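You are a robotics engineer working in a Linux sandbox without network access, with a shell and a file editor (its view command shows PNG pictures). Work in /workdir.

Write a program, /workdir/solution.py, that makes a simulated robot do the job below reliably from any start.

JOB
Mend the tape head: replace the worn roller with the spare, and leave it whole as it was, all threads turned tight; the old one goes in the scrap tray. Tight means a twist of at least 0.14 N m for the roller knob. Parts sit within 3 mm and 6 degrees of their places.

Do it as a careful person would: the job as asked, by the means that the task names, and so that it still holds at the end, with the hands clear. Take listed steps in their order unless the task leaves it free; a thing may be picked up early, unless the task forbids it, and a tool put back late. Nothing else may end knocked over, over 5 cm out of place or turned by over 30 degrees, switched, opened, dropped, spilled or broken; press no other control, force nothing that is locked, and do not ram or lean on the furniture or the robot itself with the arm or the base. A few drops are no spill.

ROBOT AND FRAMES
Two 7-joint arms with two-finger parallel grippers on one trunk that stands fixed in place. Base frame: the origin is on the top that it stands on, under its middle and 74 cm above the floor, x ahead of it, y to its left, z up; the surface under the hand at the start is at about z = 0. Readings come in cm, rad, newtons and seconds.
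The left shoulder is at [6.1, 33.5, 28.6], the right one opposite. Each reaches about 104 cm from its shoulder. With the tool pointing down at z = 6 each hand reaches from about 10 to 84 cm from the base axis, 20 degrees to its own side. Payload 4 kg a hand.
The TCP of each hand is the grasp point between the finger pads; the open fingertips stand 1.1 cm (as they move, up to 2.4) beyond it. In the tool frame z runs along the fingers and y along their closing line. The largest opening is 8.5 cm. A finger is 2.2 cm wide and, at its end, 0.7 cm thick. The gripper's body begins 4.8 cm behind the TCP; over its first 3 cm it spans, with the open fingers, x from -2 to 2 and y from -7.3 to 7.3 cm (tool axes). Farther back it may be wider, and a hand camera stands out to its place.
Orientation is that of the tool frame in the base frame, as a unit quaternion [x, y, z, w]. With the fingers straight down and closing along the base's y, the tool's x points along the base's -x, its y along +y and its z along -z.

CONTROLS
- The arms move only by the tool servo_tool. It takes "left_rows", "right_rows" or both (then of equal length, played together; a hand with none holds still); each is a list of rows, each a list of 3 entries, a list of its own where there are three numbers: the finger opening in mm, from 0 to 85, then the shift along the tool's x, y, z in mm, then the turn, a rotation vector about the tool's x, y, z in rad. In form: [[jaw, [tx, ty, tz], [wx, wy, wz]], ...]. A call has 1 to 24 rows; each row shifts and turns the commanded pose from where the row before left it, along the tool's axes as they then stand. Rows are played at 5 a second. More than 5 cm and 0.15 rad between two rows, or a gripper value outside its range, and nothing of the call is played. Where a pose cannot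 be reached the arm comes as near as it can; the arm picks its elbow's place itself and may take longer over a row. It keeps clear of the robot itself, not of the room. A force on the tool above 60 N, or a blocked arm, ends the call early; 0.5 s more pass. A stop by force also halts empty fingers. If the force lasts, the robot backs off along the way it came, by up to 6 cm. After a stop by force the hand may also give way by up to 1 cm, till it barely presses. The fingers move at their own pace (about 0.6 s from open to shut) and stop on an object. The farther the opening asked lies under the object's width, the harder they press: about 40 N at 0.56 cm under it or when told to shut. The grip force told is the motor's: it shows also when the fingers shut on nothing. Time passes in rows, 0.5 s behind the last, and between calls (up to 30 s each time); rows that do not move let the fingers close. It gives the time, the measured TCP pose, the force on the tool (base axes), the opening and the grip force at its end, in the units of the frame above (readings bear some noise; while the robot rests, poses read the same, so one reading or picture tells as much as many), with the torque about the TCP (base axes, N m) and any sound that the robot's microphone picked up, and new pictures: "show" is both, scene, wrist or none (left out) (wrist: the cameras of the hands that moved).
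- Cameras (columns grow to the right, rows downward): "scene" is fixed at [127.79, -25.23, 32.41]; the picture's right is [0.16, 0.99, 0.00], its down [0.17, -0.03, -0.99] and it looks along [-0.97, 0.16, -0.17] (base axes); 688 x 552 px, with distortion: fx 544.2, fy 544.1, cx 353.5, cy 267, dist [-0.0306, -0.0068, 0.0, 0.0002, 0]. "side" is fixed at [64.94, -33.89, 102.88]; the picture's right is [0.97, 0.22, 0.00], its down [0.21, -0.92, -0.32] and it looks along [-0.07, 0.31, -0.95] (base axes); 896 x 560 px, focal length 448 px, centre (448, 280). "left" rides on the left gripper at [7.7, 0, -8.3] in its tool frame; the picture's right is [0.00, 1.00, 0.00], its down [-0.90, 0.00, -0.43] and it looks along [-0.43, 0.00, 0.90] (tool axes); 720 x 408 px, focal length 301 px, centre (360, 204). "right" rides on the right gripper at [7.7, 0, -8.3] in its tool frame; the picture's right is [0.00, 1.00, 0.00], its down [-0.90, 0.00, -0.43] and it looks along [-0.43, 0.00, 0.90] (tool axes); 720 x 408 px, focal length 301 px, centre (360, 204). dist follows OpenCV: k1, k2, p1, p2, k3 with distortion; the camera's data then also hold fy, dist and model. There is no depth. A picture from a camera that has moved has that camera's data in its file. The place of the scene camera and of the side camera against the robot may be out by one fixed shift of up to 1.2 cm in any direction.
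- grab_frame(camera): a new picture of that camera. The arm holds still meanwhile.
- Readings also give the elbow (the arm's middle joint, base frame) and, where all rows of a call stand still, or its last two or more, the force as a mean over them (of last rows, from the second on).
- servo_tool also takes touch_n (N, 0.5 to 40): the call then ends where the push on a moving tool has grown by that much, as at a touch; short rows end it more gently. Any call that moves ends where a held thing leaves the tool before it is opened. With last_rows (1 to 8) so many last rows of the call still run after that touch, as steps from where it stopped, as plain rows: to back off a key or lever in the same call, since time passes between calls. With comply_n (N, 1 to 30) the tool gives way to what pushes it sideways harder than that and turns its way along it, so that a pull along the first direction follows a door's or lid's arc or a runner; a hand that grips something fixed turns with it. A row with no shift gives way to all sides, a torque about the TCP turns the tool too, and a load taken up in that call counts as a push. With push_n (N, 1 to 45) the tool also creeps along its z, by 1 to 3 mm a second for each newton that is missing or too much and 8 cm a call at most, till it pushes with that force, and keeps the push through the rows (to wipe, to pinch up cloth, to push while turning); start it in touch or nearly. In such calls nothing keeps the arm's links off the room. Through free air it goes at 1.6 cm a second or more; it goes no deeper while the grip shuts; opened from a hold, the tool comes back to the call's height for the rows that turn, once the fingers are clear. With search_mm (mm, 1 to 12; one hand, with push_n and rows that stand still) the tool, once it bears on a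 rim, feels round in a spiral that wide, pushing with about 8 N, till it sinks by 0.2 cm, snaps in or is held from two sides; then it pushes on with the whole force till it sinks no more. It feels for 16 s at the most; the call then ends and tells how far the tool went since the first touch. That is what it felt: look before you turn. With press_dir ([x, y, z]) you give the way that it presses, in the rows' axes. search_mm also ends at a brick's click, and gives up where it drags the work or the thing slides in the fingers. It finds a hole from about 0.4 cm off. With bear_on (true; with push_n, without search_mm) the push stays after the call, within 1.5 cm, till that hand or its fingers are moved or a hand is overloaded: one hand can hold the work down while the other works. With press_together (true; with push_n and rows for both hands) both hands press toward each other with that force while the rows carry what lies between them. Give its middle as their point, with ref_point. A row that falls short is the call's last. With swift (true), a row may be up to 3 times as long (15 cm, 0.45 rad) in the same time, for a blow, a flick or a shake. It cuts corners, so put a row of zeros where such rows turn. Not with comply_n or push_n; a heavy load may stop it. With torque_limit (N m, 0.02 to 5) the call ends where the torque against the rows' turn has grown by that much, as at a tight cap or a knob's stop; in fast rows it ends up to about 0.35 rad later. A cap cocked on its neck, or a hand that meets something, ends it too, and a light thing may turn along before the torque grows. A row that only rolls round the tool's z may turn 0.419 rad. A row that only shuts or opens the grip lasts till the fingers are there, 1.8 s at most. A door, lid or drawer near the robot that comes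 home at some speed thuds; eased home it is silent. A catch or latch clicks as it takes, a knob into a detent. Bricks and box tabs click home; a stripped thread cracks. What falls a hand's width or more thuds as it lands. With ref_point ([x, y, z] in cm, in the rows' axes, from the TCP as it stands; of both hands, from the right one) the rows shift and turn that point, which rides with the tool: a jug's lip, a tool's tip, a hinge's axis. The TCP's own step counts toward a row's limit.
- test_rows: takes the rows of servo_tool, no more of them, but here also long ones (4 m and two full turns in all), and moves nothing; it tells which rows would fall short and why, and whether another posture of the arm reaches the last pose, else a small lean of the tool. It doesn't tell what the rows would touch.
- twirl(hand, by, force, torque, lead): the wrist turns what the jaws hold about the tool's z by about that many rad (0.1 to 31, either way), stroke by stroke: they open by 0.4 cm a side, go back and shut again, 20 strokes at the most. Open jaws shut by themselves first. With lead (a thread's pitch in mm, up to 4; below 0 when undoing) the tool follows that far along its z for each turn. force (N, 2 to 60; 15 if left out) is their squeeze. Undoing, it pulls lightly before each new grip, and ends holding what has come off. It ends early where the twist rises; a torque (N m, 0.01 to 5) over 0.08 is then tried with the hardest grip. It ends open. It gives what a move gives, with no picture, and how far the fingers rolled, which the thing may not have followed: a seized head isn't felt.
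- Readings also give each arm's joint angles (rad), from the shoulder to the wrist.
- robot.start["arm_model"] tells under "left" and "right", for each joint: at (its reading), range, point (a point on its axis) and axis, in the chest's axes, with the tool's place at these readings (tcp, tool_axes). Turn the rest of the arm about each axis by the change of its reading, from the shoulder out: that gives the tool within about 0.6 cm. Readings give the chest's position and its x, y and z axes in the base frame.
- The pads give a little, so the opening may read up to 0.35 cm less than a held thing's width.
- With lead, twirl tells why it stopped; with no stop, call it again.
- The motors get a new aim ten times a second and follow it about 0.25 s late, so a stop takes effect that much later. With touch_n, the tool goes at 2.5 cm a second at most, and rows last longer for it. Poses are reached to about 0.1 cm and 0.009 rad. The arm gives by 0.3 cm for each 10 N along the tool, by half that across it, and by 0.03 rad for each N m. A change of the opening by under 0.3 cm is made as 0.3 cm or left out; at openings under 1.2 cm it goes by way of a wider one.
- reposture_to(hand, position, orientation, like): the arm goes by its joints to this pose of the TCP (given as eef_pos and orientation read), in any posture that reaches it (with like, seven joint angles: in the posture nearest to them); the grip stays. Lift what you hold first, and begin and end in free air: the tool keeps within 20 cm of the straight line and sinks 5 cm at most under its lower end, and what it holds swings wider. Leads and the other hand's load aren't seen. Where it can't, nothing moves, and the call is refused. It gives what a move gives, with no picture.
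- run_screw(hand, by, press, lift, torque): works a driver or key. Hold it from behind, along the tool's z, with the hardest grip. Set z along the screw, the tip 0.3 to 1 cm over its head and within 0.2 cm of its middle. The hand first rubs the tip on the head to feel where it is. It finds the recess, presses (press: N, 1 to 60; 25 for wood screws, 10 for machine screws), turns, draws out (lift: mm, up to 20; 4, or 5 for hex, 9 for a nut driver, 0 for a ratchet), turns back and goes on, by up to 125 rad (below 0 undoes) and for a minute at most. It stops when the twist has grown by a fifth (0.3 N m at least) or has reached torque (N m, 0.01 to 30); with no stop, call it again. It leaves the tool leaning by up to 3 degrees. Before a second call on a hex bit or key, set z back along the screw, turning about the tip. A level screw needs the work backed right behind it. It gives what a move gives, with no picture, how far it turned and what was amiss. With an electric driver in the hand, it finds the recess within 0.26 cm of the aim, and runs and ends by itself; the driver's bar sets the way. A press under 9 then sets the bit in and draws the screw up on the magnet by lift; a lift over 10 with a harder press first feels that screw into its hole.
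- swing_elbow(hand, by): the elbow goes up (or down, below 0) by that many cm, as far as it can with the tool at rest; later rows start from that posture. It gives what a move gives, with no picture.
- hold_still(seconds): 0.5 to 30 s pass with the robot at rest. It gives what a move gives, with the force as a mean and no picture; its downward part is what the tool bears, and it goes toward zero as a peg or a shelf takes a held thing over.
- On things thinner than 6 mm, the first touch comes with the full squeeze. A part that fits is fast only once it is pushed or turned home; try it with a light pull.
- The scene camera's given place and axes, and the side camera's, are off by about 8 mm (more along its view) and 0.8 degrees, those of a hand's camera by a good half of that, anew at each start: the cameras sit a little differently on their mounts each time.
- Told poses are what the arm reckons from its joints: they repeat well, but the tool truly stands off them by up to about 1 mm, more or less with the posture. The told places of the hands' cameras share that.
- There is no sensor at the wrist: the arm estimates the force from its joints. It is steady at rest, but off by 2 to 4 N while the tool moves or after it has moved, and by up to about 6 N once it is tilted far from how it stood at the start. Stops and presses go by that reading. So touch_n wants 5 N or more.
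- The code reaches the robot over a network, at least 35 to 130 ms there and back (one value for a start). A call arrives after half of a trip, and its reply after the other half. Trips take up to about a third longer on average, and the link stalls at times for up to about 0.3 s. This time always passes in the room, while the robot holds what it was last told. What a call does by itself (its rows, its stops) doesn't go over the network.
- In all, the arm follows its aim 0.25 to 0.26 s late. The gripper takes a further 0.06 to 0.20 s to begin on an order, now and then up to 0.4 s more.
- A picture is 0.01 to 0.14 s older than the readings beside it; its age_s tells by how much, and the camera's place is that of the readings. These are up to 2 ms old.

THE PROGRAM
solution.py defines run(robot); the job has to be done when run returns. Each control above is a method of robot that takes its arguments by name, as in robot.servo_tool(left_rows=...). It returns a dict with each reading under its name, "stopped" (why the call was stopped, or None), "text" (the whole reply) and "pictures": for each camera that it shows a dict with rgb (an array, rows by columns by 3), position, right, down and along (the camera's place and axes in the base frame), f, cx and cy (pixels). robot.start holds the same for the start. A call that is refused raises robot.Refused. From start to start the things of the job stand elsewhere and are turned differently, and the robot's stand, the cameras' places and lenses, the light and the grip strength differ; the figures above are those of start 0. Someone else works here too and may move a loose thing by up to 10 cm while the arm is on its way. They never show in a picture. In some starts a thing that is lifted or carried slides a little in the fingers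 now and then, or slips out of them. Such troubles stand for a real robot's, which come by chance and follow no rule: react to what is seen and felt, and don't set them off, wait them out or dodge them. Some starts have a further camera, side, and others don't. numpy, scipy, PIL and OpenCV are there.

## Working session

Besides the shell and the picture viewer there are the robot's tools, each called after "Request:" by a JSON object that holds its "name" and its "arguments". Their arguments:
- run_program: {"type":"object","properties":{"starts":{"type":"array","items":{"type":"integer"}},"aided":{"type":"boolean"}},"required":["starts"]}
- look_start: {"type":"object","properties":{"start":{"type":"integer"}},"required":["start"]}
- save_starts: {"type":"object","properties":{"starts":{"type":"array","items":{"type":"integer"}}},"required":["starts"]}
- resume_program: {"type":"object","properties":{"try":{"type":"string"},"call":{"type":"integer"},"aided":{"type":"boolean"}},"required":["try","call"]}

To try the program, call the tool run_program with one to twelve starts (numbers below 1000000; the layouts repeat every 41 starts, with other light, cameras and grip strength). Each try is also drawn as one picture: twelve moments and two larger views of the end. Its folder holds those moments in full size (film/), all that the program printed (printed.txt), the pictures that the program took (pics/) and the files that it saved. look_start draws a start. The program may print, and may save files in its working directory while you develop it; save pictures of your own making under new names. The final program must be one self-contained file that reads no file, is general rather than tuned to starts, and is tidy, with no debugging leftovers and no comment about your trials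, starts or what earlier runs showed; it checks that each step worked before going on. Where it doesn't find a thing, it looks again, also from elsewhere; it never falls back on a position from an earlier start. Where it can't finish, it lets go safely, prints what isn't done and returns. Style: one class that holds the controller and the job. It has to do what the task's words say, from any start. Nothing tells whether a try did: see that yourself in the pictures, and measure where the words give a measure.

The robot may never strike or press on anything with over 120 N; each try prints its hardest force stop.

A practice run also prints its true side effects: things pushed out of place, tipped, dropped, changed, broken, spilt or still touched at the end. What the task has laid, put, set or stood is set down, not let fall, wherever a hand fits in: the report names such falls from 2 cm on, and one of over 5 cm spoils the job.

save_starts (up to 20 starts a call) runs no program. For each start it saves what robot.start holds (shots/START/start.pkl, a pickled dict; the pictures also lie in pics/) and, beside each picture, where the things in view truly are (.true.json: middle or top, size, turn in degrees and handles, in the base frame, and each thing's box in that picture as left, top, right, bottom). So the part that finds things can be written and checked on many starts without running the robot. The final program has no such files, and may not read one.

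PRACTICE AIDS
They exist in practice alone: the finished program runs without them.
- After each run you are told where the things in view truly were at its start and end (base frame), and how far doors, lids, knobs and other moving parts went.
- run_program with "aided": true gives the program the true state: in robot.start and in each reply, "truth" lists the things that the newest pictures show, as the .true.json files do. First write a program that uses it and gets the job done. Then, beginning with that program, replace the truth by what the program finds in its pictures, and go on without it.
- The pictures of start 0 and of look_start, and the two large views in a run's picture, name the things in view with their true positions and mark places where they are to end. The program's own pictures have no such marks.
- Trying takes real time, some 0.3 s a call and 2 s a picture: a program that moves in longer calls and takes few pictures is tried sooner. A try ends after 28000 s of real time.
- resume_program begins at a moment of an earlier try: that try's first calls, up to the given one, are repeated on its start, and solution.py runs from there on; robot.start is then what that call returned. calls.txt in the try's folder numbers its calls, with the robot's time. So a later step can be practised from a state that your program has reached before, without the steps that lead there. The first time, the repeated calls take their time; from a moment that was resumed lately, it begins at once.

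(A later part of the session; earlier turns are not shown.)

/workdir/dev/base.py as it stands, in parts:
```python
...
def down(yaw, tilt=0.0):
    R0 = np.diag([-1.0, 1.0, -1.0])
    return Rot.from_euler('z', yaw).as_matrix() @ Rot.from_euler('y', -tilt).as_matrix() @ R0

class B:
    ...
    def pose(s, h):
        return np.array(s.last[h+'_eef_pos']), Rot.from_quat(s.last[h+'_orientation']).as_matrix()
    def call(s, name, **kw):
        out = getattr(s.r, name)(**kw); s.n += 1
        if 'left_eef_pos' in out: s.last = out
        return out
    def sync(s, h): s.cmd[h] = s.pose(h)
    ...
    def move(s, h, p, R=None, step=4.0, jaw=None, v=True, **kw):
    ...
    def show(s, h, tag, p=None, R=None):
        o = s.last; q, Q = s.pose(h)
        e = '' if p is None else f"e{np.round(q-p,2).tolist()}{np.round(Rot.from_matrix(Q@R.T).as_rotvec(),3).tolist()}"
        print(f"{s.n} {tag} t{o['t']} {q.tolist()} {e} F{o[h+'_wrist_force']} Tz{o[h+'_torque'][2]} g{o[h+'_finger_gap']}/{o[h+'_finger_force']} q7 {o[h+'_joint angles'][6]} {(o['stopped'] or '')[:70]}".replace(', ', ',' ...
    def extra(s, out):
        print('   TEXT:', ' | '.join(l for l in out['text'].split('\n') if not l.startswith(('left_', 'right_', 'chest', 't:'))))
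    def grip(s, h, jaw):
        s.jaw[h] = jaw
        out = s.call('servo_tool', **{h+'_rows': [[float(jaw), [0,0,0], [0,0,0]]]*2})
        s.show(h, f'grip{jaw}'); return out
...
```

```bash
cd /workdir && cut -c1-330 $(ls -d runs/* | tail -1)/printed.txt | head -22
```

```text
open handyaw 131.5 T [-0.05, 0.27, -0.04] F [1.2, 0.0, -0.5] g 1.22 0.1 [(-16.0, 0.9)]
back handyaw 165.8 T [0.19, 0.25, 0.06] F [0.4, -0.8, 0.7] g 4.22 0.0 [(-16.0, 0.9)]
fwd handyaw 160.1 T [0.07, 0.22, 0.05] F [0.1, 0.0, 0.0] g 4.22 0.0 [(-16.0, 0.9)]
fwd handyaw 157.0 T [-0.02, 0.16, 0.02] F [0.7, 0.3, -0.5] g 4.22 0.0 [(-16.0, 0.9)]
8 grip0 t396.3 [41.55,-9.04,9.25]  F[1.5,1.7,-0.3] Tz0.06 g0.57/40.1 q7 -0.991 
shut handyaw 157.0 T [0.16, 0.28, 0.04] F [1.8, 2.2, -0.3] g 0.57 39.9 [(-16.0, 0.9)]
+0 handyaw 155.0 T [-0.04, 0.06, 0.09] F [0.3, 0.3, 0.1] g 0.57 39.2 [(-16.0, 0.9)]
+1 handyaw 152.9 T [0.05, 0.21, 0.22] F [0.5, -0.2, 0.0] g 0.57 40.1 [(-16.0, 0.9)]
+2 handyaw 150.5 T [-0.01, 0.16, 0.02] F [0.8, 0.3, 0.3] g 0.57 39.5 [(-16.0, 0.9)]
+3 handyaw 148.2 T [0.02, 0.18, 0.14] F [0.4, 0.5, 0.0] g 0.57 39.8 [(-16.0, 0.9)]
+4 handyaw 145.9 T [-0.05, 0.18, 0.16] F [1.3, 0.0, 0.5] g 0.57 39.9 [(-16.0, 0.9)]
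+5 handyaw 143.6 T [-0.03, 0.15, 0.22] F [0.9, -0.5, 0.6] g 0.57 39.7 [(-16.0, 0.9)]
+6 handyaw 141.4 T [-0.05, 0.25, 0.08] F [-0.2, 0.4, 1.2] g 0.57 39.7 [(-16.0, 0.9)]
+7 handyaw 139.0 T [0.12, 0.07, 0.07] F [0.3, -0.5, 0.8] g 0.57 39.6 [(-16.0, 0.9)]
+8 handyaw 136.8 T [0.2, 0.24, 0.2] F [0.3, -0.4, 0.6] g 0.53 39.5 [(-16.0, 0.9)]
+9 handyaw 134.6 T [0.02, 0.17, 0.18] F [0.5, -0.2, 0.5] g 0.53 39.7 [(-16.0, 0.9)]
+10 handyaw 132.1 T [0.3, 0.45, 0.21] F [0.8, -0.5, 0.9] g 0.57 39.6 [(-16.0, 0.9)]
+11 handyaw 129.9 T [0.13, 0.23, 0.14] F [0.7, 0.0, 0.4] g 0.57 39.6 [(-16.0, 0.9)]
+12 handyaw 127.8 T [0.1, 0.23, 0.28] F [0.6, -0.3, 0.2] g 0.57 39.9 [(-16.0, 0.9)]
+13 handyaw 125.5 T [0.14, 0.35, 0.21] F [0.9, -0.4, 0.4] g 0.57 40.2 [(-16.0, 0.9)]
+14 handyaw 123.3 T [0.24, 0.23, 0.25] F [0.7, -0.3, 0.6] g 0.57 40.0 [(-16.0, 0.9)]
+15 handyaw 120.7 T [0.24, 0.13, 0.14] F [0.9, -1.3, 0.9] g 0.57 40.0 [(-16.0, 0.9)]
```

```bash
cd /workdir && cat > dev/e4.py <<'E'
def run(robot):
    b = B(robot); h = 'right'
    w = np.array(b.r.start['truth'][[t['name'] for t in b.r.start['truth']].index('worn roller')]['centre']); w[2] = 0
    def yaw():
        o = robot.grab_frame(camera=h)
        return [(t['yaw'], t['centre'][2]) for t in o['truth'] if t['name'] == 'roller knob' and abs(t['centre'][0]-w[0]) < 3]
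    def still(tag, y=True):
        o = b.call('hold_still', seconds=1.0)
        Q = b.pose(h)[1]
        print(tag, 'hand %.1f' % np.degrees(np.arctan2(-Q[1,0], -Q[0,0])), 'Tz', o['right_torque'][2], 'g', o['right_finger_gap'], o['right_finger_force'], yaw() if y else '')
    def roll(a, n=1, **kw):
        o = b.call('servo_tool', right_rows=[[b.jaw[h], [0,0,0], [0,0,a/n]]]*n, **kw)
        if 'sound' in o['text'] or o['stopped']: b.extra(o)
    b.move('left', [45, 30, 42], down(0), v=False)
    b.move(h, w+[0,0,15], down(0.0), v=False)
    b.move(h, w+[0,0,9.6], down(0.0), jaw=45, step=2, v=False)
    for k in range(5): still('rest', False)
    print([b.call('hold_still', seconds=10.0)['right_torque'][2] for k in range(3)])
    b.grip(h, 0); still('shut')
    for k in range(36):
        roll(0.05); still(f'+{k}', k % 2 == 1)
E
cat dev/base.py dev/e4.py > solution.py
```

```text
(no output)
```

Request:
{"name": "run_program", "arguments": {"starts": [1], "aided": true}}

```text
start 1: the program ran to its end; ended at 135 s after 104 calls; force stops 0; side effects: head knob front is still touched; picture: runs/008_start1/film.png
truly, at the start (base frame, cm): spare middle [65.7, -19.8, 2.5], turned -148.0 degrees; wiping roller middle [63.5, -9.0, 4.3], turned 0.0 degrees; roller knob middle [46.5, -9.0, 7.8], turned 0.0 degrees; roller knob middle [63.5, -9.0, 7.8], turned 0.0 degrees; worn roller middle [46.5, -9.0, 4.3], turned 0.0 degrees; scrap tray top [25.5, 0.7, 0.4], turned 29.0 degrees; tape head leaflet middle [60.4, 19.3, 13.3], turned -3.0 degrees; scrap tray middle [25.5, 0.7, 1.5], turned 29.0 degrees
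truly, at the end (base frame, cm): spare middle [65.7, -19.8, 2.5], turned -148.0 degrees; wiping roller middle [63.5, -9.0, 4.3], turned 0.0 degrees; roller knob middle [46.5, -9.0, 7.8], turned 0.0 degrees; roller knob middle [63.5, -9.0, 7.8], turned 0.0 degrees; worn roller middle [46.5, -9.0, 4.3], turned 0.0 degrees; scrap tray top [25.5, 0.7, 0.4], turned 29.0 degrees; scrap tray middle [25.5, 0.7, 1.5], turned 29.0 degrees; tape head leaflet middle [60.4, 19.3, 13.3], turned -3.0 degrees
rest hand -0.0 Tz 0.12 g 4.53 0.1 
rest hand -0.0 Tz 0.12 g 4.53 0.1 
rest hand -0.0 Tz 0.12 g 4.53 0.0 
rest hand -0.0 Tz 0.13 g 4.53 0.1 
rest hand -0.0 Tz 0.12 g 4.53 0.0 
[0.12, 0.12, 0.12]
12 grip0 t45.9 [46.48,-9.02,9.59]  F[-1.3,-0.4,1.5] Tz0.06 g2.88/38.6 q7 2.03 
shut hand -0.0 Tz 0.06 g 2.88 39.3 [(0.0, 7.8)]
+0 hand -2.5 Tz 0.36 g 2.88 38.8 
+1 hand -5.3 Tz 0.15 g 2.88 39.1 [(0.0, 7.8)]
+2 hand -8.4 Tz 0.01 g 2.88 39.0 
+3 hand -11.5 Tz -0.18 g 2.83 38.7 [(0.0, 7.8)]
+4 hand -14.0 Tz 0.12 g 2.81 38.7 
+5 hand -16.4 Tz 0.39 g 2.81 38.7 [(0.0, 7.8)]
+6 hand -19.3 Tz 0.51 g 2.83 38.8 
+7 hand -22.1 Tz 0.41 g 2.88 38.9 [(0.0, 7.8)]
+8 hand -25.2 Tz 0.29 g 2.88 39.1 
+9 hand -28.4 Tz 0.05 g 2.88 38.2 [(0.0, 7.8)]
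+10 hand -31.1 Tz 0.34 g 2.88 38.5 
+11 hand -34.1 Tz 0.24 g 2.88 38.8 [(0.0, 7.8)]
+12 hand -37.0 Tz 0.06 g 2.88 38.4 
+13 hand -39.9 Tz -0.11 g 2.83 39.0 [(0.0, 7.8)]
+14 hand -42.8 Tz 0.12 g 2.83 38.9 
+15 hand -45.2 Tz 0.38 g 2.81 39.1 [(0.0, 7.8)]
+16 hand -47.8 Tz 0.34 g 2.83 38.6 
+17 hand -50.8 Tz 0.43 g 2.83 38.9 [(0.0, 7.8)]
+18 hand -53.7 Tz 0.37 g 2.88 39.2 
+19 hand -56.5 Tz 0.39 g 2.88 39.1 [(0.0, 7.8)]
+20 hand -59.5 Tz 0.26 g 2.88 38.5 
+21 hand -62.8 Tz 0.08 g 2.88 39.1 [(0.0, 7.8)]
+22 hand -65.7 Tz 0.15 g 2.88 38.9 
+23 hand -68.4 Tz 0.18 g 2.83 39.0 [(0.0, 7.8)]
+24 hand -71.4 Tz 0.08 g 2.83 38.7 
+25 hand -73.9 Tz 0.31 g 2.81 38.5 [(0.0, 7.8)]
+26 hand -76.5 Tz 0.43 g 2.81 39.1 
+27 hand -79.1 Tz 0.61 g 2.83 38.8 [(0.0, 7.8)]
+28 hand -82.1 Tz 0.58 g 2.83 39.2 
+29 hand -85.4 Tz 0.32 g 2.88 38.7 [(0.0, 7.8)]
+30 hand -88.2 Tz 0.32 g 2.88 38.6 
+31 hand -90.9 Tz 0.33 g 2.88 38.5 [(0.0, 7.8)]
+32 hand -93.8 Tz 0.39 g 2.88 38.7 
+33 hand -97.0 Tz 0.19 g 2.88 39.4 [(0.0, 7.8)]
+34 hand -100.0 Tz 0.05 g 2.83 38.4 
+35 hand -102.6 Tz 0.0 g 2.81 38.9 [(0.0, 7.8)]
```

```bash
cd /workdir && cut -c1-330 $(ls -d runs/* | tail -1)/printed.txt | head -8
```

```text
rest hand -0.0 Tz 0.12 g 4.53 0.1 
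rest hand -0.0 Tz 0.12 g 4.53 0.1 
rest hand -0.0 Tz 0.12 g 4.53 0.0 
rest hand -0.0 Tz 0.13 g 4.53 0.1 
rest hand -0.0 Tz 0.12 g 4.53 0.0 
[0.12, 0.12, 0.12]
12 grip0 t45.9 [46.48,-9.02,9.59]  F[-1.3,-0.4,1.5] Tz0.06 g2.88/38.6 q7 2.03 
shut hand -0.0 Tz 0.06 g 2.88 39.3 [(0.0, 7.8)]
```

```bash
cd /workdir && cat > dev/e5.py <<'E'
def run(robot):
    b = B(robot); h = 'right'
    w = np.array(b.r.start['truth'][[t['name'] for t in b.r.start['truth']].index('worn roller')]['centre']); w[2] = 0
    def yaw():
        o = robot.grab_frame(camera=h)
        return [(t['yaw'], t['centre'][2]) for t in o['truth'] if t['name'] == 'roller knob' and abs(t['centre'][0]-w[0]) < 3]
    b.move('left', [45, 30, 42], down(0), v=False)
    b.move(h, w+[0,0,15], down(0.0), v=False)
    b.move(h, w+[0,0,9.6], down(0.0), jaw=45, step=2, v=False)
    for tq in (0.2, 0.3, 0.4, 0.6, 1.0):
        o = b.call('twirl', hand=h, by=2.0, lead=1.0, force=15, torque=tq); b.sync(h); b.show(h, f'twirl {tq}'); b.extra(o); print(yaw())
    o = b.call('twirl', hand=h, by=-0.5, lead=-1.0, force=4); b.sync(h); b.show(h, f'undo'); b.extra(o); print(yaw())
    o = b.call('twirl', hand=h, by=-0.5, lead=-1.0, force=15); b.sync(h); b.show(h, f'undo'); b.extra(o); print(yaw())
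E
cat dev/base.py dev/e5.py > solution.py
```

```text
(no output)
```

Request:
{"name": "run_program", "arguments": {"starts": [1,2,4], "aided": true}}

```text
start 1: the program ran to its end; ended at 77 s after 17 calls; force stops 0; side effects: none; picture: runs/009_start1/film.png
truly, at the start (base frame, cm): spare middle [65.7, -19.8, 2.5], turned -148.0 degrees; wiping roller middle [63.5, -9.0, 4.3], turned 0.0 degrees; roller knob middle [46.5, -9.0, 7.8], turned 0.0 degrees; roller knob middle [63.5, -9.0, 7.8], turned 0.0 degrees; worn roller middle [46.5, -9.0, 4.3], turned 0.0 degrees; scrap tray top [25.5, 0.7, 0.4], turned 29.0 degrees; tape head leaflet middle [60.4, 19.3, 13.3], turned -3.0 degrees; scrap tray middle [25.5, 0.7, 1.5], turned 29.0 degrees
truly, at the end (base frame, cm): spare middle [65.7, -19.8, 2.5], turned -148.0 degrees; wiping roller middle [63.5, -9.0, 4.3], turned 0.0 degrees; roller knob middle [46.5, -9.0, 7.8], turned 62.0 degrees; roller knob middle [63.5, -9.0, 7.8], turned 0.0 degrees; worn roller middle [46.5, -9.0, 4.3], turned 0.0 degrees; scrap tray top [25.5, 0.7, 0.4], turned 29.0 degrees; scrap tray middle [25.5, 0.7, 1.5], turned 29.0 degrees; tape head leaflet middle [60.4, 19.3, 13.3], turned -3.0 degrees
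4 twirl 0.2 t17.2 [46.51,-9.02,9.53]  F[-0.2,1.5,0.8] Tz0.06 g4.37/0.1 q7 2.014 the twist at the wrist rose to the torque asked for
   TEXT: fingers rolled: 0.017 | strokes: 2 | stopped: the twist at the wrist rose to the torque asked for
[(6.0, 7.8)]
5 twirl 0.3 t29.3 [46.47,-9.01,9.5]  F[-0.7,-0.4,1.0] Tz-0.06 g4.32/0.1 q7 1.812 the twist at the wrist rose to the torque asked for
   TEXT: fingers rolled: 0.035 | strokes: 2 | stopped: the twist at the wrist rose to the torque asked for
[(2.0, 7.8)]
6 twirl 0.4 t40.9 [46.43,-8.97,9.38]  F[-0.5,0.5,0.1] Tz-0.08 g4.21/0.1 q7 1.761 the twist at the wrist rose to the torque asked for
   TEXT: fingers rolled: 0.035 | strokes: 2 | stopped: the twist at the wrist rose to the torque asked for
[(0.0, 7.8)]
7 twirl 0.6 t50.1 [46.51,-9.02,9.35]  F[-0.6,1.6,-0.4] Tz0.02 g4.21/0.1 q7 0.148 
   TEXT: fingers rolled: 2.007 | strokes: 2
[(0.0, 7.8)]
8 twirl 1.0 t59.4 [46.52,-8.99,9.3]  F[-1.7,2.3,-0.2] Tz-0.02 g4.23/0.0 q7 -1.452 
   TEXT: fingers rolled: 2.007 | strokes: 2
[(0.0, 7.8)]
9 undo t71.2 [46.52,-9.01,9.31]  F[-1.1,2.3,-0.6] Tz-0.11 g4.28/0.0 q7 -1.063 
   TEXT: fingers rolled: -0.506 | strokes: 2
[(32.0, 7.8)]
10 undo t76.7 [46.52,-9.02,9.32]  F[-0.3,0.9,-0.1] Tz0.02 g4.21/0.0 q7 -0.656 
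   TEXT: fingers rolled: -0.506 | strokes: 1
[(62.0, 7.8)]

start 2: the program ran to its end; ended at 81 s after 17 calls; force stops 0; side effects: none; picture: runs/009_start2/film.png
truly, at the start (base frame, cm): spare middle [73.3, -12.4, 2.5], turned -69.0 degrees; wiping roller middle [63.5, -14.0, 4.3], turned 0.0 degrees; roller knob middle [46.5, -14.0, 7.8], turned 0.0 degrees; roller knob middle [63.5, -14.0, 7.8], turned 0.0 degrees; worn roller middle [46.5, -14.0, 4.3], turned 0.0 degrees; scrap tray top [22.2, -14.7, 0.4], turned -21.0 degrees; tape head leaflet middle [63.8, 21.8, 13.3], turned 6.0 degrees; scrap tray middle [22.2, -14.7, 1.5], turned -21.0 degrees
truly, at the end (base frame, cm): spare middle [73.3, -12.4, 2.5], turned -69.0 degrees; wiping roller middle [63.5, -14.0, 4.3], turned 0.0 degrees; roller knob middle [46.5, -14.0, 7.8], turned 58.0 degrees; roller knob middle [63.5, -14.0, 7.8], turned 0.0 degrees; worn roller middle [46.5, -14.0, 4.3], turned 0.0 degrees; scrap tray top [22.2, -14.7, 0.4], turned -21.0 degrees; scrap tray middle [22.2, -14.7, 1.5], turned -21.0 degrees; tape head leaflet middle [63.8, 21.8, 13.3], turned 6.0 degrees
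4 twirl 0.2 t16.8 [46.41,-13.99,9.59]  F[-0.1,-1.2,2.5] Tz-0.05 g4.35/0.0 q7 1.88 the twist at the wrist rose to the torque asked for
   TEXT: fingers rolled: 0.017 | strokes: 2 | stopped: the twist at the wrist rose to the torque asked for
[(3.0, 7.8)]
5 twirl 0.3 t28.9 [46.4,-13.97,9.59]  F[1.1,-2.3,1.0] Tz0.1 g4.32/0.1 q7 1.689 the twist at the wrist rose to the torque asked for
   TEXT: fingers rolled: 0.035 | strokes: 2 | stopped: the twist at the wrist rose to the torque asked for
[(2.0, 7.8)]
6 twirl 0.4 t40.8 [46.39,-13.95,9.59]  F[0.0,-1.5,2.1] Tz-0.05 g4.22/0.1 q7 1.56 the twist at the wrist rose to the torque asked for
   TEXT: fingers rolled: 0.035 | strokes: 2 | stopped: the twist at the wrist rose to the torque asked for
[(1.0, 7.8)]
7 twirl 0.6 t53.6 [46.39,-13.85,9.56]  F[0.4,-1.6,1.7] Tz0.13 g4.32/0.0 q7 1.145 the twist at the wrist rose to the torque asked for
   TEXT: fingers rolled: 0.192 | strokes: 2 | stopped: the twist at the wrist rose to the torque asked for
[(2.0, 7.8)]
8 twirl 1.0 t63.0 [46.96,-13.83,9.53]  F[-1.4,-1.9,1.6] Tz0.04 g4.19/0.0 q7 -0.859 
   TEXT: fingers rolled: 2.007 | strokes: 2
[(0.0, 7.8)]
9 undo t75.2 [46.92,-13.77,9.55]  F[0.6,-2.0,1.0] Tz0.04 g4.19/0.0 q7 -0.51 
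   TEXT: fingers rolled: -0.506 | strokes: 2
[(29.0, 7.8)]
10 undo t80.9 [46.75,-13.61,9.57]  F[0.0,-1.2,2.1] Tz0.01 g4.19/0.1 q7 -0.073 
   TEXT: fingers rolled: -0.506 | strokes: 1
[(58.0, 7.8)]

start 4: the program ran to its end; ended at 72 s after 17 calls; force stops 0; side effects: none; picture: runs/009_start4/film.png
truly, at the start (base frame, cm): spare middle [56.6, -23.1, 2.5], turned 19.0 degrees; wiping roller middle [63.5, -14.0, 4.3], turned 0.0 degrees; roller knob middle [46.5, -14.0, 7.8], turned 0.0 degrees; roller knob middle [63.5, -14.0, 7.8], turned 0.0 degrees; worn roller middle [46.5, -14.0, 4.3], turned 0.0 degrees; scrap tray top [27.6, -7.6, 0.4], turned 9.0 degrees; tape head leaflet middle [56.3, 14.9, 13.3], turned -11.0 degrees; scrap tray middle [27.6, -7.6, 1.5], turned 9.0 degrees
truly, at the end (base frame, cm): spare middle [56.6, -23.1, 2.5], turned 19.0 degrees; wiping roller middle [63.5, -14.0, 4.3], turned 0.0 degrees; roller knob middle [46.5, -14.0, 7.8], turned 58.0 degrees; roller knob middle [63.5, -14.0, 7.8], turned 0.0 degrees; worn roller middle [46.5, -14.0, 4.3], turned 0.0 degrees; scrap tray top [27.6, -7.6, 0.4], turned 9.0 degrees; scrap tray middle [27.6, -7.6, 1.5], turned 9.0 degrees; tape head leaflet middle [56.3, 14.9, 13.3], turned -11.0 degrees
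4 twirl 0.2 t17.5 [46.49,-14.01,9.56]  F[-0.2,-0.8,-0.1] Tz0.17 g4.32/0.1 q7 1.799 the twist at the wrist rose to the torque asked for
   TEXT: fingers rolled: 0.035 | strokes: 2 | stopped: the twist at the wrist rose to the torque asked for
[(5.0, 7.8)]
5 twirl 0.3 t29.5 [46.49,-14.0,9.55]  F[0.9,0.1,2.9] Tz0.13 g4.25/0.0 q7 1.639 the twist at the wrist rose to the torque asked for
   TEXT: fingers rolled: 0.035 | strokes: 2 | stopped: the twist at the wrist rose to the torque asked for
[(0.0, 7.8)]
6 twirl 0.4 t41.1 [46.49,-14.0,9.54]  F[0.2,-1.0,-0.4] Tz-0.02 g4.25/0.0 q7 1.592 the twist at the wrist rose to the torque asked for
   TEXT: fingers rolled: 0.017 | strokes: 2 | stopped: the twist at the wrist rose to the torque asked for
[(0.0, 7.8)]
7 twirl 0.6 t50.5 [46.56,-13.83,9.56]  F[0.3,-0.8,-0.4] Tz0.11 g4.27/0.0 q7 -0.408 
   TEXT: fingers rolled: 2.007 | strokes: 2
[(0.0, 7.8)]
8 twirl 1.0 t60.0 [46.52,-14.07,9.56]  F[-0.1,-2.8,1.0] Tz0.01 g4.25/0.1 q7 -2.257 
   TEXT: fingers rolled: 2.007 | strokes: 2
[(0.0, 7.8)]
9 undo t66.2 [46.48,-14.1,9.57]  F[0.5,-0.6,-0.7] Tz-0.03 g4.25/0.0 q7 -1.894 
   TEXT: fingers rolled: -0.506 | strokes: 1
[(29.0, 7.8)]
10 undo t71.8 [46.58,-14.0,9.57]  F[-0.1,-1.2,0.6] Tz-0.14 g4.25/0.0 q7 -1.464 
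   TEXT: fingers rolled: -0.506 | strokes: 1
[(58.0, 7.8)]
```

```bash
cd /workdir && for d in $(ls -d runs/* | tail -3); do echo $d; cut -c1-330 $d/printed.txt; done
```

```text
runs/009_start1
4 twirl 0.2 t17.2 [46.51,-9.02,9.53]  F[-0.2,1.5,0.8] Tz0.06 g4.37/0.1 q7 2.014 the twist at the wrist rose to the torque asked for
   TEXT: fingers rolled: 0.017 | strokes: 2 | stopped: the twist at the wrist rose to the torque asked for
[(6.0, 7.8)]
5 twirl 0.3 t29.3 [46.47,-9.01,9.5]  F[-0.7,-0.4,1.0] Tz-0.06 g4.32/0.1 q7 1.812 the twist at the wrist rose to the torque asked for
   TEXT: fingers rolled: 0.035 | strokes: 2 | stopped: the twist at the wrist rose to the torque asked for
[(2.0, 7.8)]
6 twirl 0.4 t40.9 [46.43,-8.97,9.38]  F[-0.5,0.5,0.1] Tz-0.08 g4.21/0.1 q7 1.761 the twist at the wrist rose to the torque asked for
   TEXT: fingers rolled: 0.035 | strokes: 2 | stopped: the twist at the wrist rose to the torque asked for
[(0.0, 7.8)]
7 twirl 0.6 t50.1 [46.51,-9.02,9.35]  F[-0.6,1.6,-0.4] Tz0.02 g4.21/0.1 q7 0.148 
   TEXT: fingers rolled: 2.007 | strokes: 2
[(0.0, 7.8)]
8 twirl 1.0 t59.4 [46.52,-8.99,9.3]  F[-1.7,2.3,-0.2] Tz-0.02 g4.23/0.0 q7 -1.452 
   TEXT: fingers rolled: 2.007 | strokes: 2
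[(0.0, 7.8)]
9 undo t71.2 [46.52,-9.01,9.31]  F[-1.1,2.3,-0.6] Tz-0.11 g4.28/0.0 q7 -1.063 
   TEXT: fingers rolled: -0.506 | strokes: 2
[(32.0, 7.8)]
10 undo t76.7 [46.52,-9.02,9.32]  F[-0.3,0.9,-0.1] Tz0.02 g4.21/0.0 q7 -0.656 
   TEXT: fingers rolled: -0.506 | strokes: 1
[(62.0, 7.8)]
runs/009_start2
4 twirl 0.2 t16.8 [46.41,-13.99,9.59]  F[-0.1,-1.2,2.5] Tz-0.05 g4.35/0.0 q7 1.88 the twist at the wrist rose to the torque asked for
   TEXT: fingers rolled: 0.017 | strokes: 2 | stopped: the twist at the wrist rose to the torque asked for
[(3.0, 7.8)]
5 twirl 0.3 t28.9 [46.4,-13.97,9.59]  F[1.1,-2.3,1.0] Tz0.1 g4.32/0.1 q7 1.689 the twist at the wrist rose to the torque asked for
   TEXT: fingers rolled: 0.035 | strokes: 2 | stopped: the twist at the wrist rose to the torque asked for
[(2.0, 7.8)]
6 twirl 0.4 t40.8 [46.39,-13.95,9.59]  F[0.0,-1.5,2.1] Tz-0.05 g4.22/0.1 q7 1.56 the twist at the wrist rose to the torque asked for
   TEXT: fingers rolled: 0.035 | strokes: 2 | stopped: the twist at the wrist rose to the torque asked for
[(1.0, 7.8)]
7 twirl 0.6 t53.6 [46.39,-13.85,9.56]  F[0.4,-1.6,1.7] Tz0.13 g4.32/0.0 q7 1.145 the twist at the wrist rose to the torque asked for
   TEXT: fingers rolled: 0.192 | strokes: 2 | stopped: the twist at the wrist rose to the torque asked for
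[(2.0, 7.8)]
8 twirl 1.0 t63.0 [46.96,-13.83,9.53]  F[-1.4,-1.9,1.6] Tz0.04 g4.19/0.0 q7 -0.859 
   TEXT: fingers rolled: 2.007 | strokes: 2
[(0.0, 7.8)]
9 undo t75.2 [46.92,-13.77,9.55]  F[0.6,-2.0,1.0] Tz0.04 g4.19/0.0 q7 -0.51 
   TEXT: fingers rolled: -0.506 | strokes: 2
[(29.0, 7.8)]
10 undo t80.9 [46.75,-13.61,9.57]  F[0.0,-1.2,2.1] Tz0.01 g4.19/0.1 q7 -0.073 
   TEXT: fingers rolled: -0.506 | strokes: 1
[(58.0, 7.8)]
runs/009_start4
4 twirl 0.2 t17.5 [46.49,-14.01,9.56]  F[-0.2,-0.8,-0.1] Tz0.17 g4.32/0.1 q7 1.799 the twist at the wrist rose to the torque asked for
   TEXT: fingers rolled: 0.035 | strokes: 2 | stopped: the twist at the wrist rose to the torque asked for
[(5.0, 7.8)]
5 twirl 0.3 t29.5 [46.49,-14.0,9.55]  F[0.9,0.1,2.9] Tz0.13 g4.25/0.0 q7 1.639 the twist at the wrist rose to the torque asked for
   TEXT: fingers rolled: 0.035 | strokes: 2 | stopped: the twist at the wrist rose to the torque asked for
[(0.0, 7.8)]
6 twirl 0.4 t41.1 [46.49,-14.0,9.54]  F[0.2,-1.0,-0.4] Tz-0.02 g4.25/0.0 q7 1.592 the twist at the wrist rose to the torque asked for
   TEXT: fingers rolled: 0.017 | strokes: 2 | stopped: the twist at the wrist rose to the torque asked for
[(0.0, 7.8)]
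7 twirl 0.6 t50.5 [46.56,-13.83,9.56]  F[0.3,-0.8,-0.4] Tz0.11 g4.27/0.0 q7 -0.408 
   TEXT: fingers rolled: 2.007 | strokes: 2
[(0.0, 7.8)]
8 twirl 1.0 t60.0 [46.52,-14.07,9.56]  F[-0.1,-2.8,1.0] Tz0.01 g4.25/0.1 q7 -2.257 
   TEXT: fingers rolled: 2.007 | strokes: 2
[(0.0, 7.8)]
9 undo t66.2 [46.48,-14.1,9.57]  F[0.5,-0.6,-0.7] Tz-0.03 g4.25/0.0 q7 -1.894 
   TEXT: fingers rolled: -0.506 | strokes: 1
[(29.0, 7.8)]
10 undo t71.8 [46.58,-14.0,9.57]  F[-0.1,-1.2,0.6] Tz-0.14 g4.25/0.0 q7 -1.464 
   TEXT: fingers rolled: -0.506 | strokes: 1
[(58.0, 7.8)]
```

```bash
cd /workdir && cat > dev/e6.py <<'E'
def run(robot):
    b = B(robot); h = 'right'
    w = np.array(b.r.start['truth'][[t['name'] for t in b.r.start['truth']].index('worn roller')]['centre']); w[2] = 0
    def yaw():
        o = robot.grab_frame(camera=h)
        return [t['yaw'] for t in o['truth'] if t['name'] == 'roller knob' and abs(t['centre'][0]-w[0]) < 3][0]
    def hy():
        Q = b.pose(h)[1]; return round(float(np.degrees(np.arctan2(-Q[1,0], -Q[0,0]))), 1)
    def roll(a, n=1, still=0, **kw):
        o = b.call('servo_tool', right_rows=[[b.jaw[h], [0,0,0], [0,0,a/n]]]*n+[[b.jaw[h], [0,0,0], [0,0,0]]]*still, **kw)
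        return o
    def grip(j):
        b.jaw[h] = j; roll(0, 2)
    def T(o): return o['right_torque'][2]
    b.move('left', [45, 30, 42], down(0), v=False)
    b.move(h, w+[0,0,15], down(0.0), v=False)
    b.move(h, w+[0,0,9.6], down(0.0), jaw=45, step=2, v=False)
    base = [T(roll(0.02, still=3)) for k in range(10)]; print('free fwd', base, np.mean(base).round(3))
    base = [T(roll(-0.02, still=3)) for k in range(10)]; print('free back', base, np.mean(base).round(3))
    grip(0.0); print('shut', yaw(), hy())
    print('back', [(T(roll(-0.03, still=3)), hy(), yaw()) for k in range(8)])
    roll(-0.5, 4)
    base = [T(roll(0.02, still=3)) for k in range(10)]; print('run fwd', base, np.mean(base).round(3), yaw())
    for lim in (0.3, 0.3, 0.3):
        o = roll(1.2, 24, torque_limit=lim); print('lim', lim, T(o), hy(), yaw(), (o['stopped'] or '')[:150])
        print('  more', [(T(roll(0.01, still=3))) for k in range(4)], hy(), yaw())
        grip(42.0); print('  open', yaw(), T(b.last)); roll(-0.65, 3); grip(0.0); print('  shut', yaw(), hy(), T(b.last))
    print('slip', [T(roll(0.03, still=3)) for k in range(18)], yaw())
    grip(42.0); print('  open', yaw(), T(b.last))
E
cat dev/base.py dev/e6.py > solution.py
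```

```text
(no output)
```

Request:
{"name": "run_program", "arguments": {"starts": [1,2,4,5], "aided": true}}

```text
start 1: the program ran to its end; ended at 123 s after 110 calls; force stops 0; side effects: none; picture: runs/010_start1/film.png
truly, at the start (base frame, cm): spare middle [65.7, -19.8, 2.5], turned -148.0 degrees; wiping roller middle [63.5, -9.0, 4.3], turned 0.0 degrees; roller knob middle [46.5, -9.0, 7.8], turned 0.0 degrees; roller knob middle [63.5, -9.0, 7.8], turned 0.0 degrees; worn roller middle [46.5, -9.0, 4.3], turned 0.0 degrees; scrap tray top [25.5, 0.7, 0.4], turned 29.0 degrees; tape head leaflet middle [60.4, 19.3, 13.3], turned -3.0 degrees; scrap tray middle [25.5, 0.7, 1.5], turned 29.0 degrees
truly, at the end (base frame, cm): spare middle [65.7, -19.8, 2.5], turned -148.0 degrees; wiping roller middle [63.5, -9.0, 4.3], turned 0.0 degrees; roller knob middle [46.5, -9.0, 7.8], turned 0.0 degrees; roller knob middle [63.5, -9.0, 7.8], turned 0.0 degrees; worn roller middle [46.5, -9.0, 4.3], turned 0.0 degrees; scrap tray top [25.5, 0.7, 0.4], turned 29.0 degrees; scrap tray middle [25.5, 0.7, 1.5], turned 29.0 degrees; tape head leaflet middle [60.4, 19.3, 13.3], turned -3.0 degrees
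free fwd [0.09, 0.03, 0.06, 0.0, -0.09, -0.09, -0.01, -0.1, -0.04, -0.14] -0.029
free back [-0.08, 0.07, -0.02, 0.07, 0.04, -0.04, 0.06, 0.18, 0.04, 0.06] 0.038
shut 0.0 0.1
back [(-0.19, 1.3, 1.0), (-0.31, 3.0, 3.0), (-0.3, 4.5, 4.0), (-0.24, 6.4, 6.0), (-0.11, 8.0, 8.0), (-0.17, 9.9, 10.0), (-0.11, 11.6, 11.0), (-0.1, 13.3, 13.0)]
run fwd [-0.11, -0.04, -0.07, 0.0, -0.03, -0.04, -0.02, -0.11, -0.09, -0.09] -0.06 31.0
lim 0.3 -0.06 9.6 10.0 stopped in row 8 (right hand): the torque grew by the amount asked; the commanded pose is now the measured one
  more [0.21, 0.28, 0.23, 0.21] 8.0 8.0
  open 8.0 -0.01
  shut 8.0 44.9 0.09
lim 0.3 0.01 36.6 0.0 stopped in row 4 (right hand): the torque grew by the amount asked; the commanded pose is now the measured one
  more [0.17, 0.23, 0.33, 0.38] 35.4 0.0
  open 0.0 0.01
  shut 0.0 71.8 -0.11
lim 0.3 -0.04 71.3 0.0 stopped in row 2 (right hand): the torque grew by the amount asked; the commanded pose is now the measured one
  more [0.25, 0.29, 0.5, 0.68] 70.4 0.0
  open 0.0 0.01
  shut 0.0 88.1 0.03
slip [0.22, 0.2, 0.27, 0.34, 0.19, 0.13, 0.29, 0.31, 0.46, 0.49, 0.49, 0.34, 0.42, 0.26, 0.3, 0.22, 0.16, 0.21] 0.0
  open 0.0 -0.05

start 2: the program ran to its end; ended at 130 s after 110 calls; force stops 0; side effects: none; picture: runs/010_start2/film.png
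truly, at the start (base frame, cm): spare middle [73.3, -12.4, 2.5], turned -69.0 degrees; wiping roller middle [63.5, -14.0, 4.3], turned 0.0 degrees; roller knob middle [46.5, -14.0, 7.8], turned 0.0 degrees; roller knob middle [63.5, -14.0, 7.8], turned 0.0 degrees; worn roller middle [46.5, -14.0, 4.3], turned 0.0 degrees; scrap tray top [22.2, -14.7, 0.4], turned -21.0 degrees; tape head leaflet middle [63.8, 21.8, 13.3], turned 6.0 degrees; scrap tray middle [22.2, -14.7, 1.5], turned -21.0 degrees
truly, at the end (base frame, cm): spare middle [73.3, -12.4, 2.5], turned -69.0 degrees; wiping roller middle [63.5, -14.0, 4.3], turned 0.0 degrees; roller knob middle [46.5, -14.0, 7.8], turned 0.0 degrees; roller knob middle [63.5, -14.0, 7.8], turned 0.0 degrees; worn roller middle [46.5, -14.0, 4.3], turned 0.0 degrees; scrap tray top [22.2, -14.7, 0.4], turned -21.0 degrees; scrap tray middle [22.2, -14.7, 1.5], turned -21.0 degrees; tape head leaflet middle [63.8, 21.8, 13.3], turned 6.0 degrees
free fwd [0.06, 0.05, 0.09, 0.07, -0.03, 0.01, -0.02, 0.04, 0.02, 0.09] 0.038
free back [0.04, 0.1, 0.02, 0.04, 0.05, 0.04, 0.06, 0.02, 0.0, 0.16] 0.053
shut 0.0 -0.2
back [(-0.15, 1.1, 1.0), (-0.12, 2.9, 3.0), (-0.09, 4.9, 4.0), (-0.21, 6.5, 5.0), (-0.15, 8.3, 7.0), (-0.26, 10.0, 8.0), (-0.12, 11.8, 10.0), (-0.06, 13.6, 11.0)]
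run fwd [-0.04, 0.02, 0.07, 0.08, 0.14, 0.06, 0.11, 0.1, 0.07, 0.11] 0.072 28.0
lim 0.3 0.03 3.1 0.0 stopped in row 11 (right hand): the torque grew by the amount asked; the commanded pose is now the measured one
  more [0.12, 0.24, 0.45, 0.48] 1.8 0.0
  open 0.0 0.1
  shut 0.0 38.3 0.03
lim 0.3 0.04 37.8 1.0 stopped in row 2 (right hand): the torque grew by the amount asked; the commanded pose is now the measured one
  more [0.19, 0.28, 0.21, 0.29] 36.2 0.0
  open 0.0 0.05
  shut 0.0 72.8 0.07
lim 0.3 -0.04 72.2 1.0 stopped in row 2 (right hand): the torque grew by the amount asked; the commanded pose is now the measured one
  more [0.17, 0.29, 0.3, 0.36] 70.7 0.0
  open 0.0 0.04
  shut 0.0 86.2 0.09
slip [0.4, 0.42, 0.31, 0.22, 0.29, 0.29, 0.47, 0.57, 0.61, 0.78, 0.65, 0.56, 0.56, 0.56, 0.55, 0.55, 0.47, 0.41] 0.0
  open 0.0 -0.04

start 4: the program ran to its end; ended at 130 s after 110 calls; force stops 0; side effects: none; picture: runs/010_start4/film.png
truly, at the start (base frame, cm): spare middle [56.6, -23.1, 2.5], turned 19.0 degrees; wiping roller middle [63.5, -14.0, 4.3], turned 0.0 degrees; roller knob middle [46.5, -14.0, 7.8], turned 0.0 degrees; roller knob middle [63.5, -14.0, 7.8], turned 0.0 degrees; worn roller middle [46.5, -14.0, 4.3], turned 0.0 degrees; scrap tray top [27.6, -7.6, 0.4], turned 9.0 degrees; tape head leaflet middle [56.3, 14.9, 13.3], turned -11.0 degrees; scrap tray middle [27.6, -7.6, 1.5], turned 9.0 degrees
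truly, at the end (base frame, cm): spare middle [56.6, -23.1, 2.5], turned 19.0 degrees; wiping roller middle [63.5, -14.0, 4.3], turned 0.0 degrees; roller knob middle [46.5, -14.0, 7.8], turned 0.0 degrees; roller knob middle [63.5, -14.0, 7.8], turned 0.0 degrees; worn roller middle [46.5, -14.0, 4.3], turned 0.0 degrees; scrap tray top [27.6, -7.6, 0.4], turned 9.0 degrees; scrap tray middle [27.6, -7.6, 1.5], turned 9.0 degrees; tape head leaflet middle [56.3, 14.9, 13.3], turned -11.0 degrees
free fwd [-0.05, 0.03, 0.04, 0.02, 0.03, 0.05, 0.07, 0.08, 0.1, 0.08] 0.045
free back [0.07, 0.08, 0.15, 0.16, 0.13, 0.11, 0.1, 0.12, 0.1, 0.07] 0.109
shut 0.0 -0.0
back [(-0.08, 1.1, 1.0), (-0.15, 2.9, 3.0), (-0.17, 4.5, 4.0), (-0.09, 6.4, 5.0), (-0.11, 8.3, 7.0), (-0.01, 10.3, 8.0), (-0.12, 11.6, 9.0), (0.01, 13.4, 10.0)]
run fwd [0.19, 0.18, 0.18, 0.19, 0.18, 0.14, 0.15, 0.15, 0.18, 0.21] 0.175 27.0
lim 0.3 -0.17 -16.2 1.0 stopped in row 18 (right hand): the torque grew by the amount asked; the commanded pose is now the measured one
  more [-0.04, 0.15, 0.13, 0.25] -17.6 0.0
  open 0.0 -0.12
  shut 0.0 19.0 -0.15
lim 0.3 -0.22 16.3 1.0 stopped in row 3 (right hand): the torque grew by the amount asked; the commanded pose is now the measured one
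  more [0.12, 0.19, 0.21, 0.21] 14.8 0.0
  open 0.0 -0.04
  shut 0.0 51.6 0.08
lim 0.3 0.14 46.4 0.0 stopped in row 3 (right hand): the torque grew by the amount asked; the commanded pose is now the measured one
  more [0.26, 0.37, 0.43, 0.52] 44.8 0.0
  open 0.0 0.18
  shut 0.0 81.4 -0.08
slip [0.06, 0.08, 0.25, 0.39, 0.5, 0.54, 0.65, 0.63, 0.59, 0.54, 0.51, 0.48, 0.43, 0.39, 0.35, 0.41, 0.31, 0.26] 0.0
  open 0.0 0.14

start 5: the program ran to its end; ended at 126 s after 110 calls; force stops 0; side effects: none; picture: runs/010_start5/film.png
truly, at the start (base frame, cm): spare middle [88.7, -10.3, 2.5], turned 98.0 degrees; wiping roller middle [63.5, -14.0, 4.3], turned 0.0 degrees; roller knob middle [46.5, -14.0, 7.8], turned 0.0 degrees; roller knob middle [63.5, -14.0, 7.8], turned 0.0 degrees; worn roller middle [46.5, -14.0, 4.3], turned 0.0 degrees; scrap tray top [28.2, -7.4, 0.4], turned -22.0 degrees; tape head leaflet middle [54.6, 18.5, 13.3], turned 15.0 degrees; scrap tray middle [28.2, -7.4, 1.5], turned -22.0 degrees
truly, at the end (base frame, cm): spare middle [88.7, -10.3, 2.5], turned 98.0 degrees; wiping roller middle [63.5, -14.0, 4.3], turned 0.0 degrees; roller knob middle [46.5, -14.0, 7.8], turned 0.0 degrees; roller knob middle [63.5, -14.0, 7.8], turned 0.0 degrees; worn roller middle [46.5, -14.0, 4.3], turned 0.0 degrees; scrap tray top [28.2, -7.4, 0.4], turned -22.0 degrees; scrap tray middle [28.2, -7.4, 1.5], turned -22.0 degrees; tape head leaflet middle [54.6, 18.5, 13.3], turned 15.0 degrees
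free fwd [0.14, 0.13, 0.11, 0.01, 0.11, 0.02, 0.02, 0.02, 0.04, -0.04] 0.056
free back [0.0, 0.0, 0.05, 0.14, 0.03, 0.05, -0.16, 0.1, -0.06, 0.06] 0.021
shut 0.0 -0.1
back [(-0.21, 1.1, 1.0), (-0.14, 3.0, 3.0), (-0.16, 4.6, 5.0), (-0.35, 6.2, 6.0), (-0.17, 8.4, 8.0), (-0.34, 10.0, 10.0), (-0.22, 11.7, 12.0), (-0.25, 13.4, 13.0)]
run fwd [-0.02, 0.02, 0.09, 0.07, 0.07, -0.15, -0.06, -0.04, -0.08, 0.13] 0.003 31.0
lim 0.3 -0.13 -14.8 1.0 stopped in row 18 (right hand): the torque grew by the amount asked; the commanded pose is now the measured one
  more [-0.01, 0.23, 0.26, 0.39] -16.0 0.0
  open 0.0 0.09
  shut 0.0 20.5 -0.02
lim 0.3 -0.07 16.3 1.0 stopped in row 3 (right hand): the torque grew by the amount asked; the commanded pose is now the measured one
  more [0.06, 0.34, 0.45, 0.4] 14.9 0.0
  open 0.0 0.03
  shut 0.0 51.8 0.03
lim 0.3 -0.11 46.3 1.0 stopped in row 3 (right hand): the torque grew by the amount asked; the commanded pose is now the measured one
  more [0.12, 0.21, 0.32, 0.39] 45.0 0.0
  open 0.0 0.08
  shut 0.0 81.4 0.16
slip [0.29, 0.22, 0.3, 0.4, 0.51, 0.56, 0.54, 0.46, 0.49, 0.38, 0.46, 0.33, 0.44, 0.43, 0.28, 0.35, 0.29, 0.23] 0.0
  open 0.0 -0.04
```

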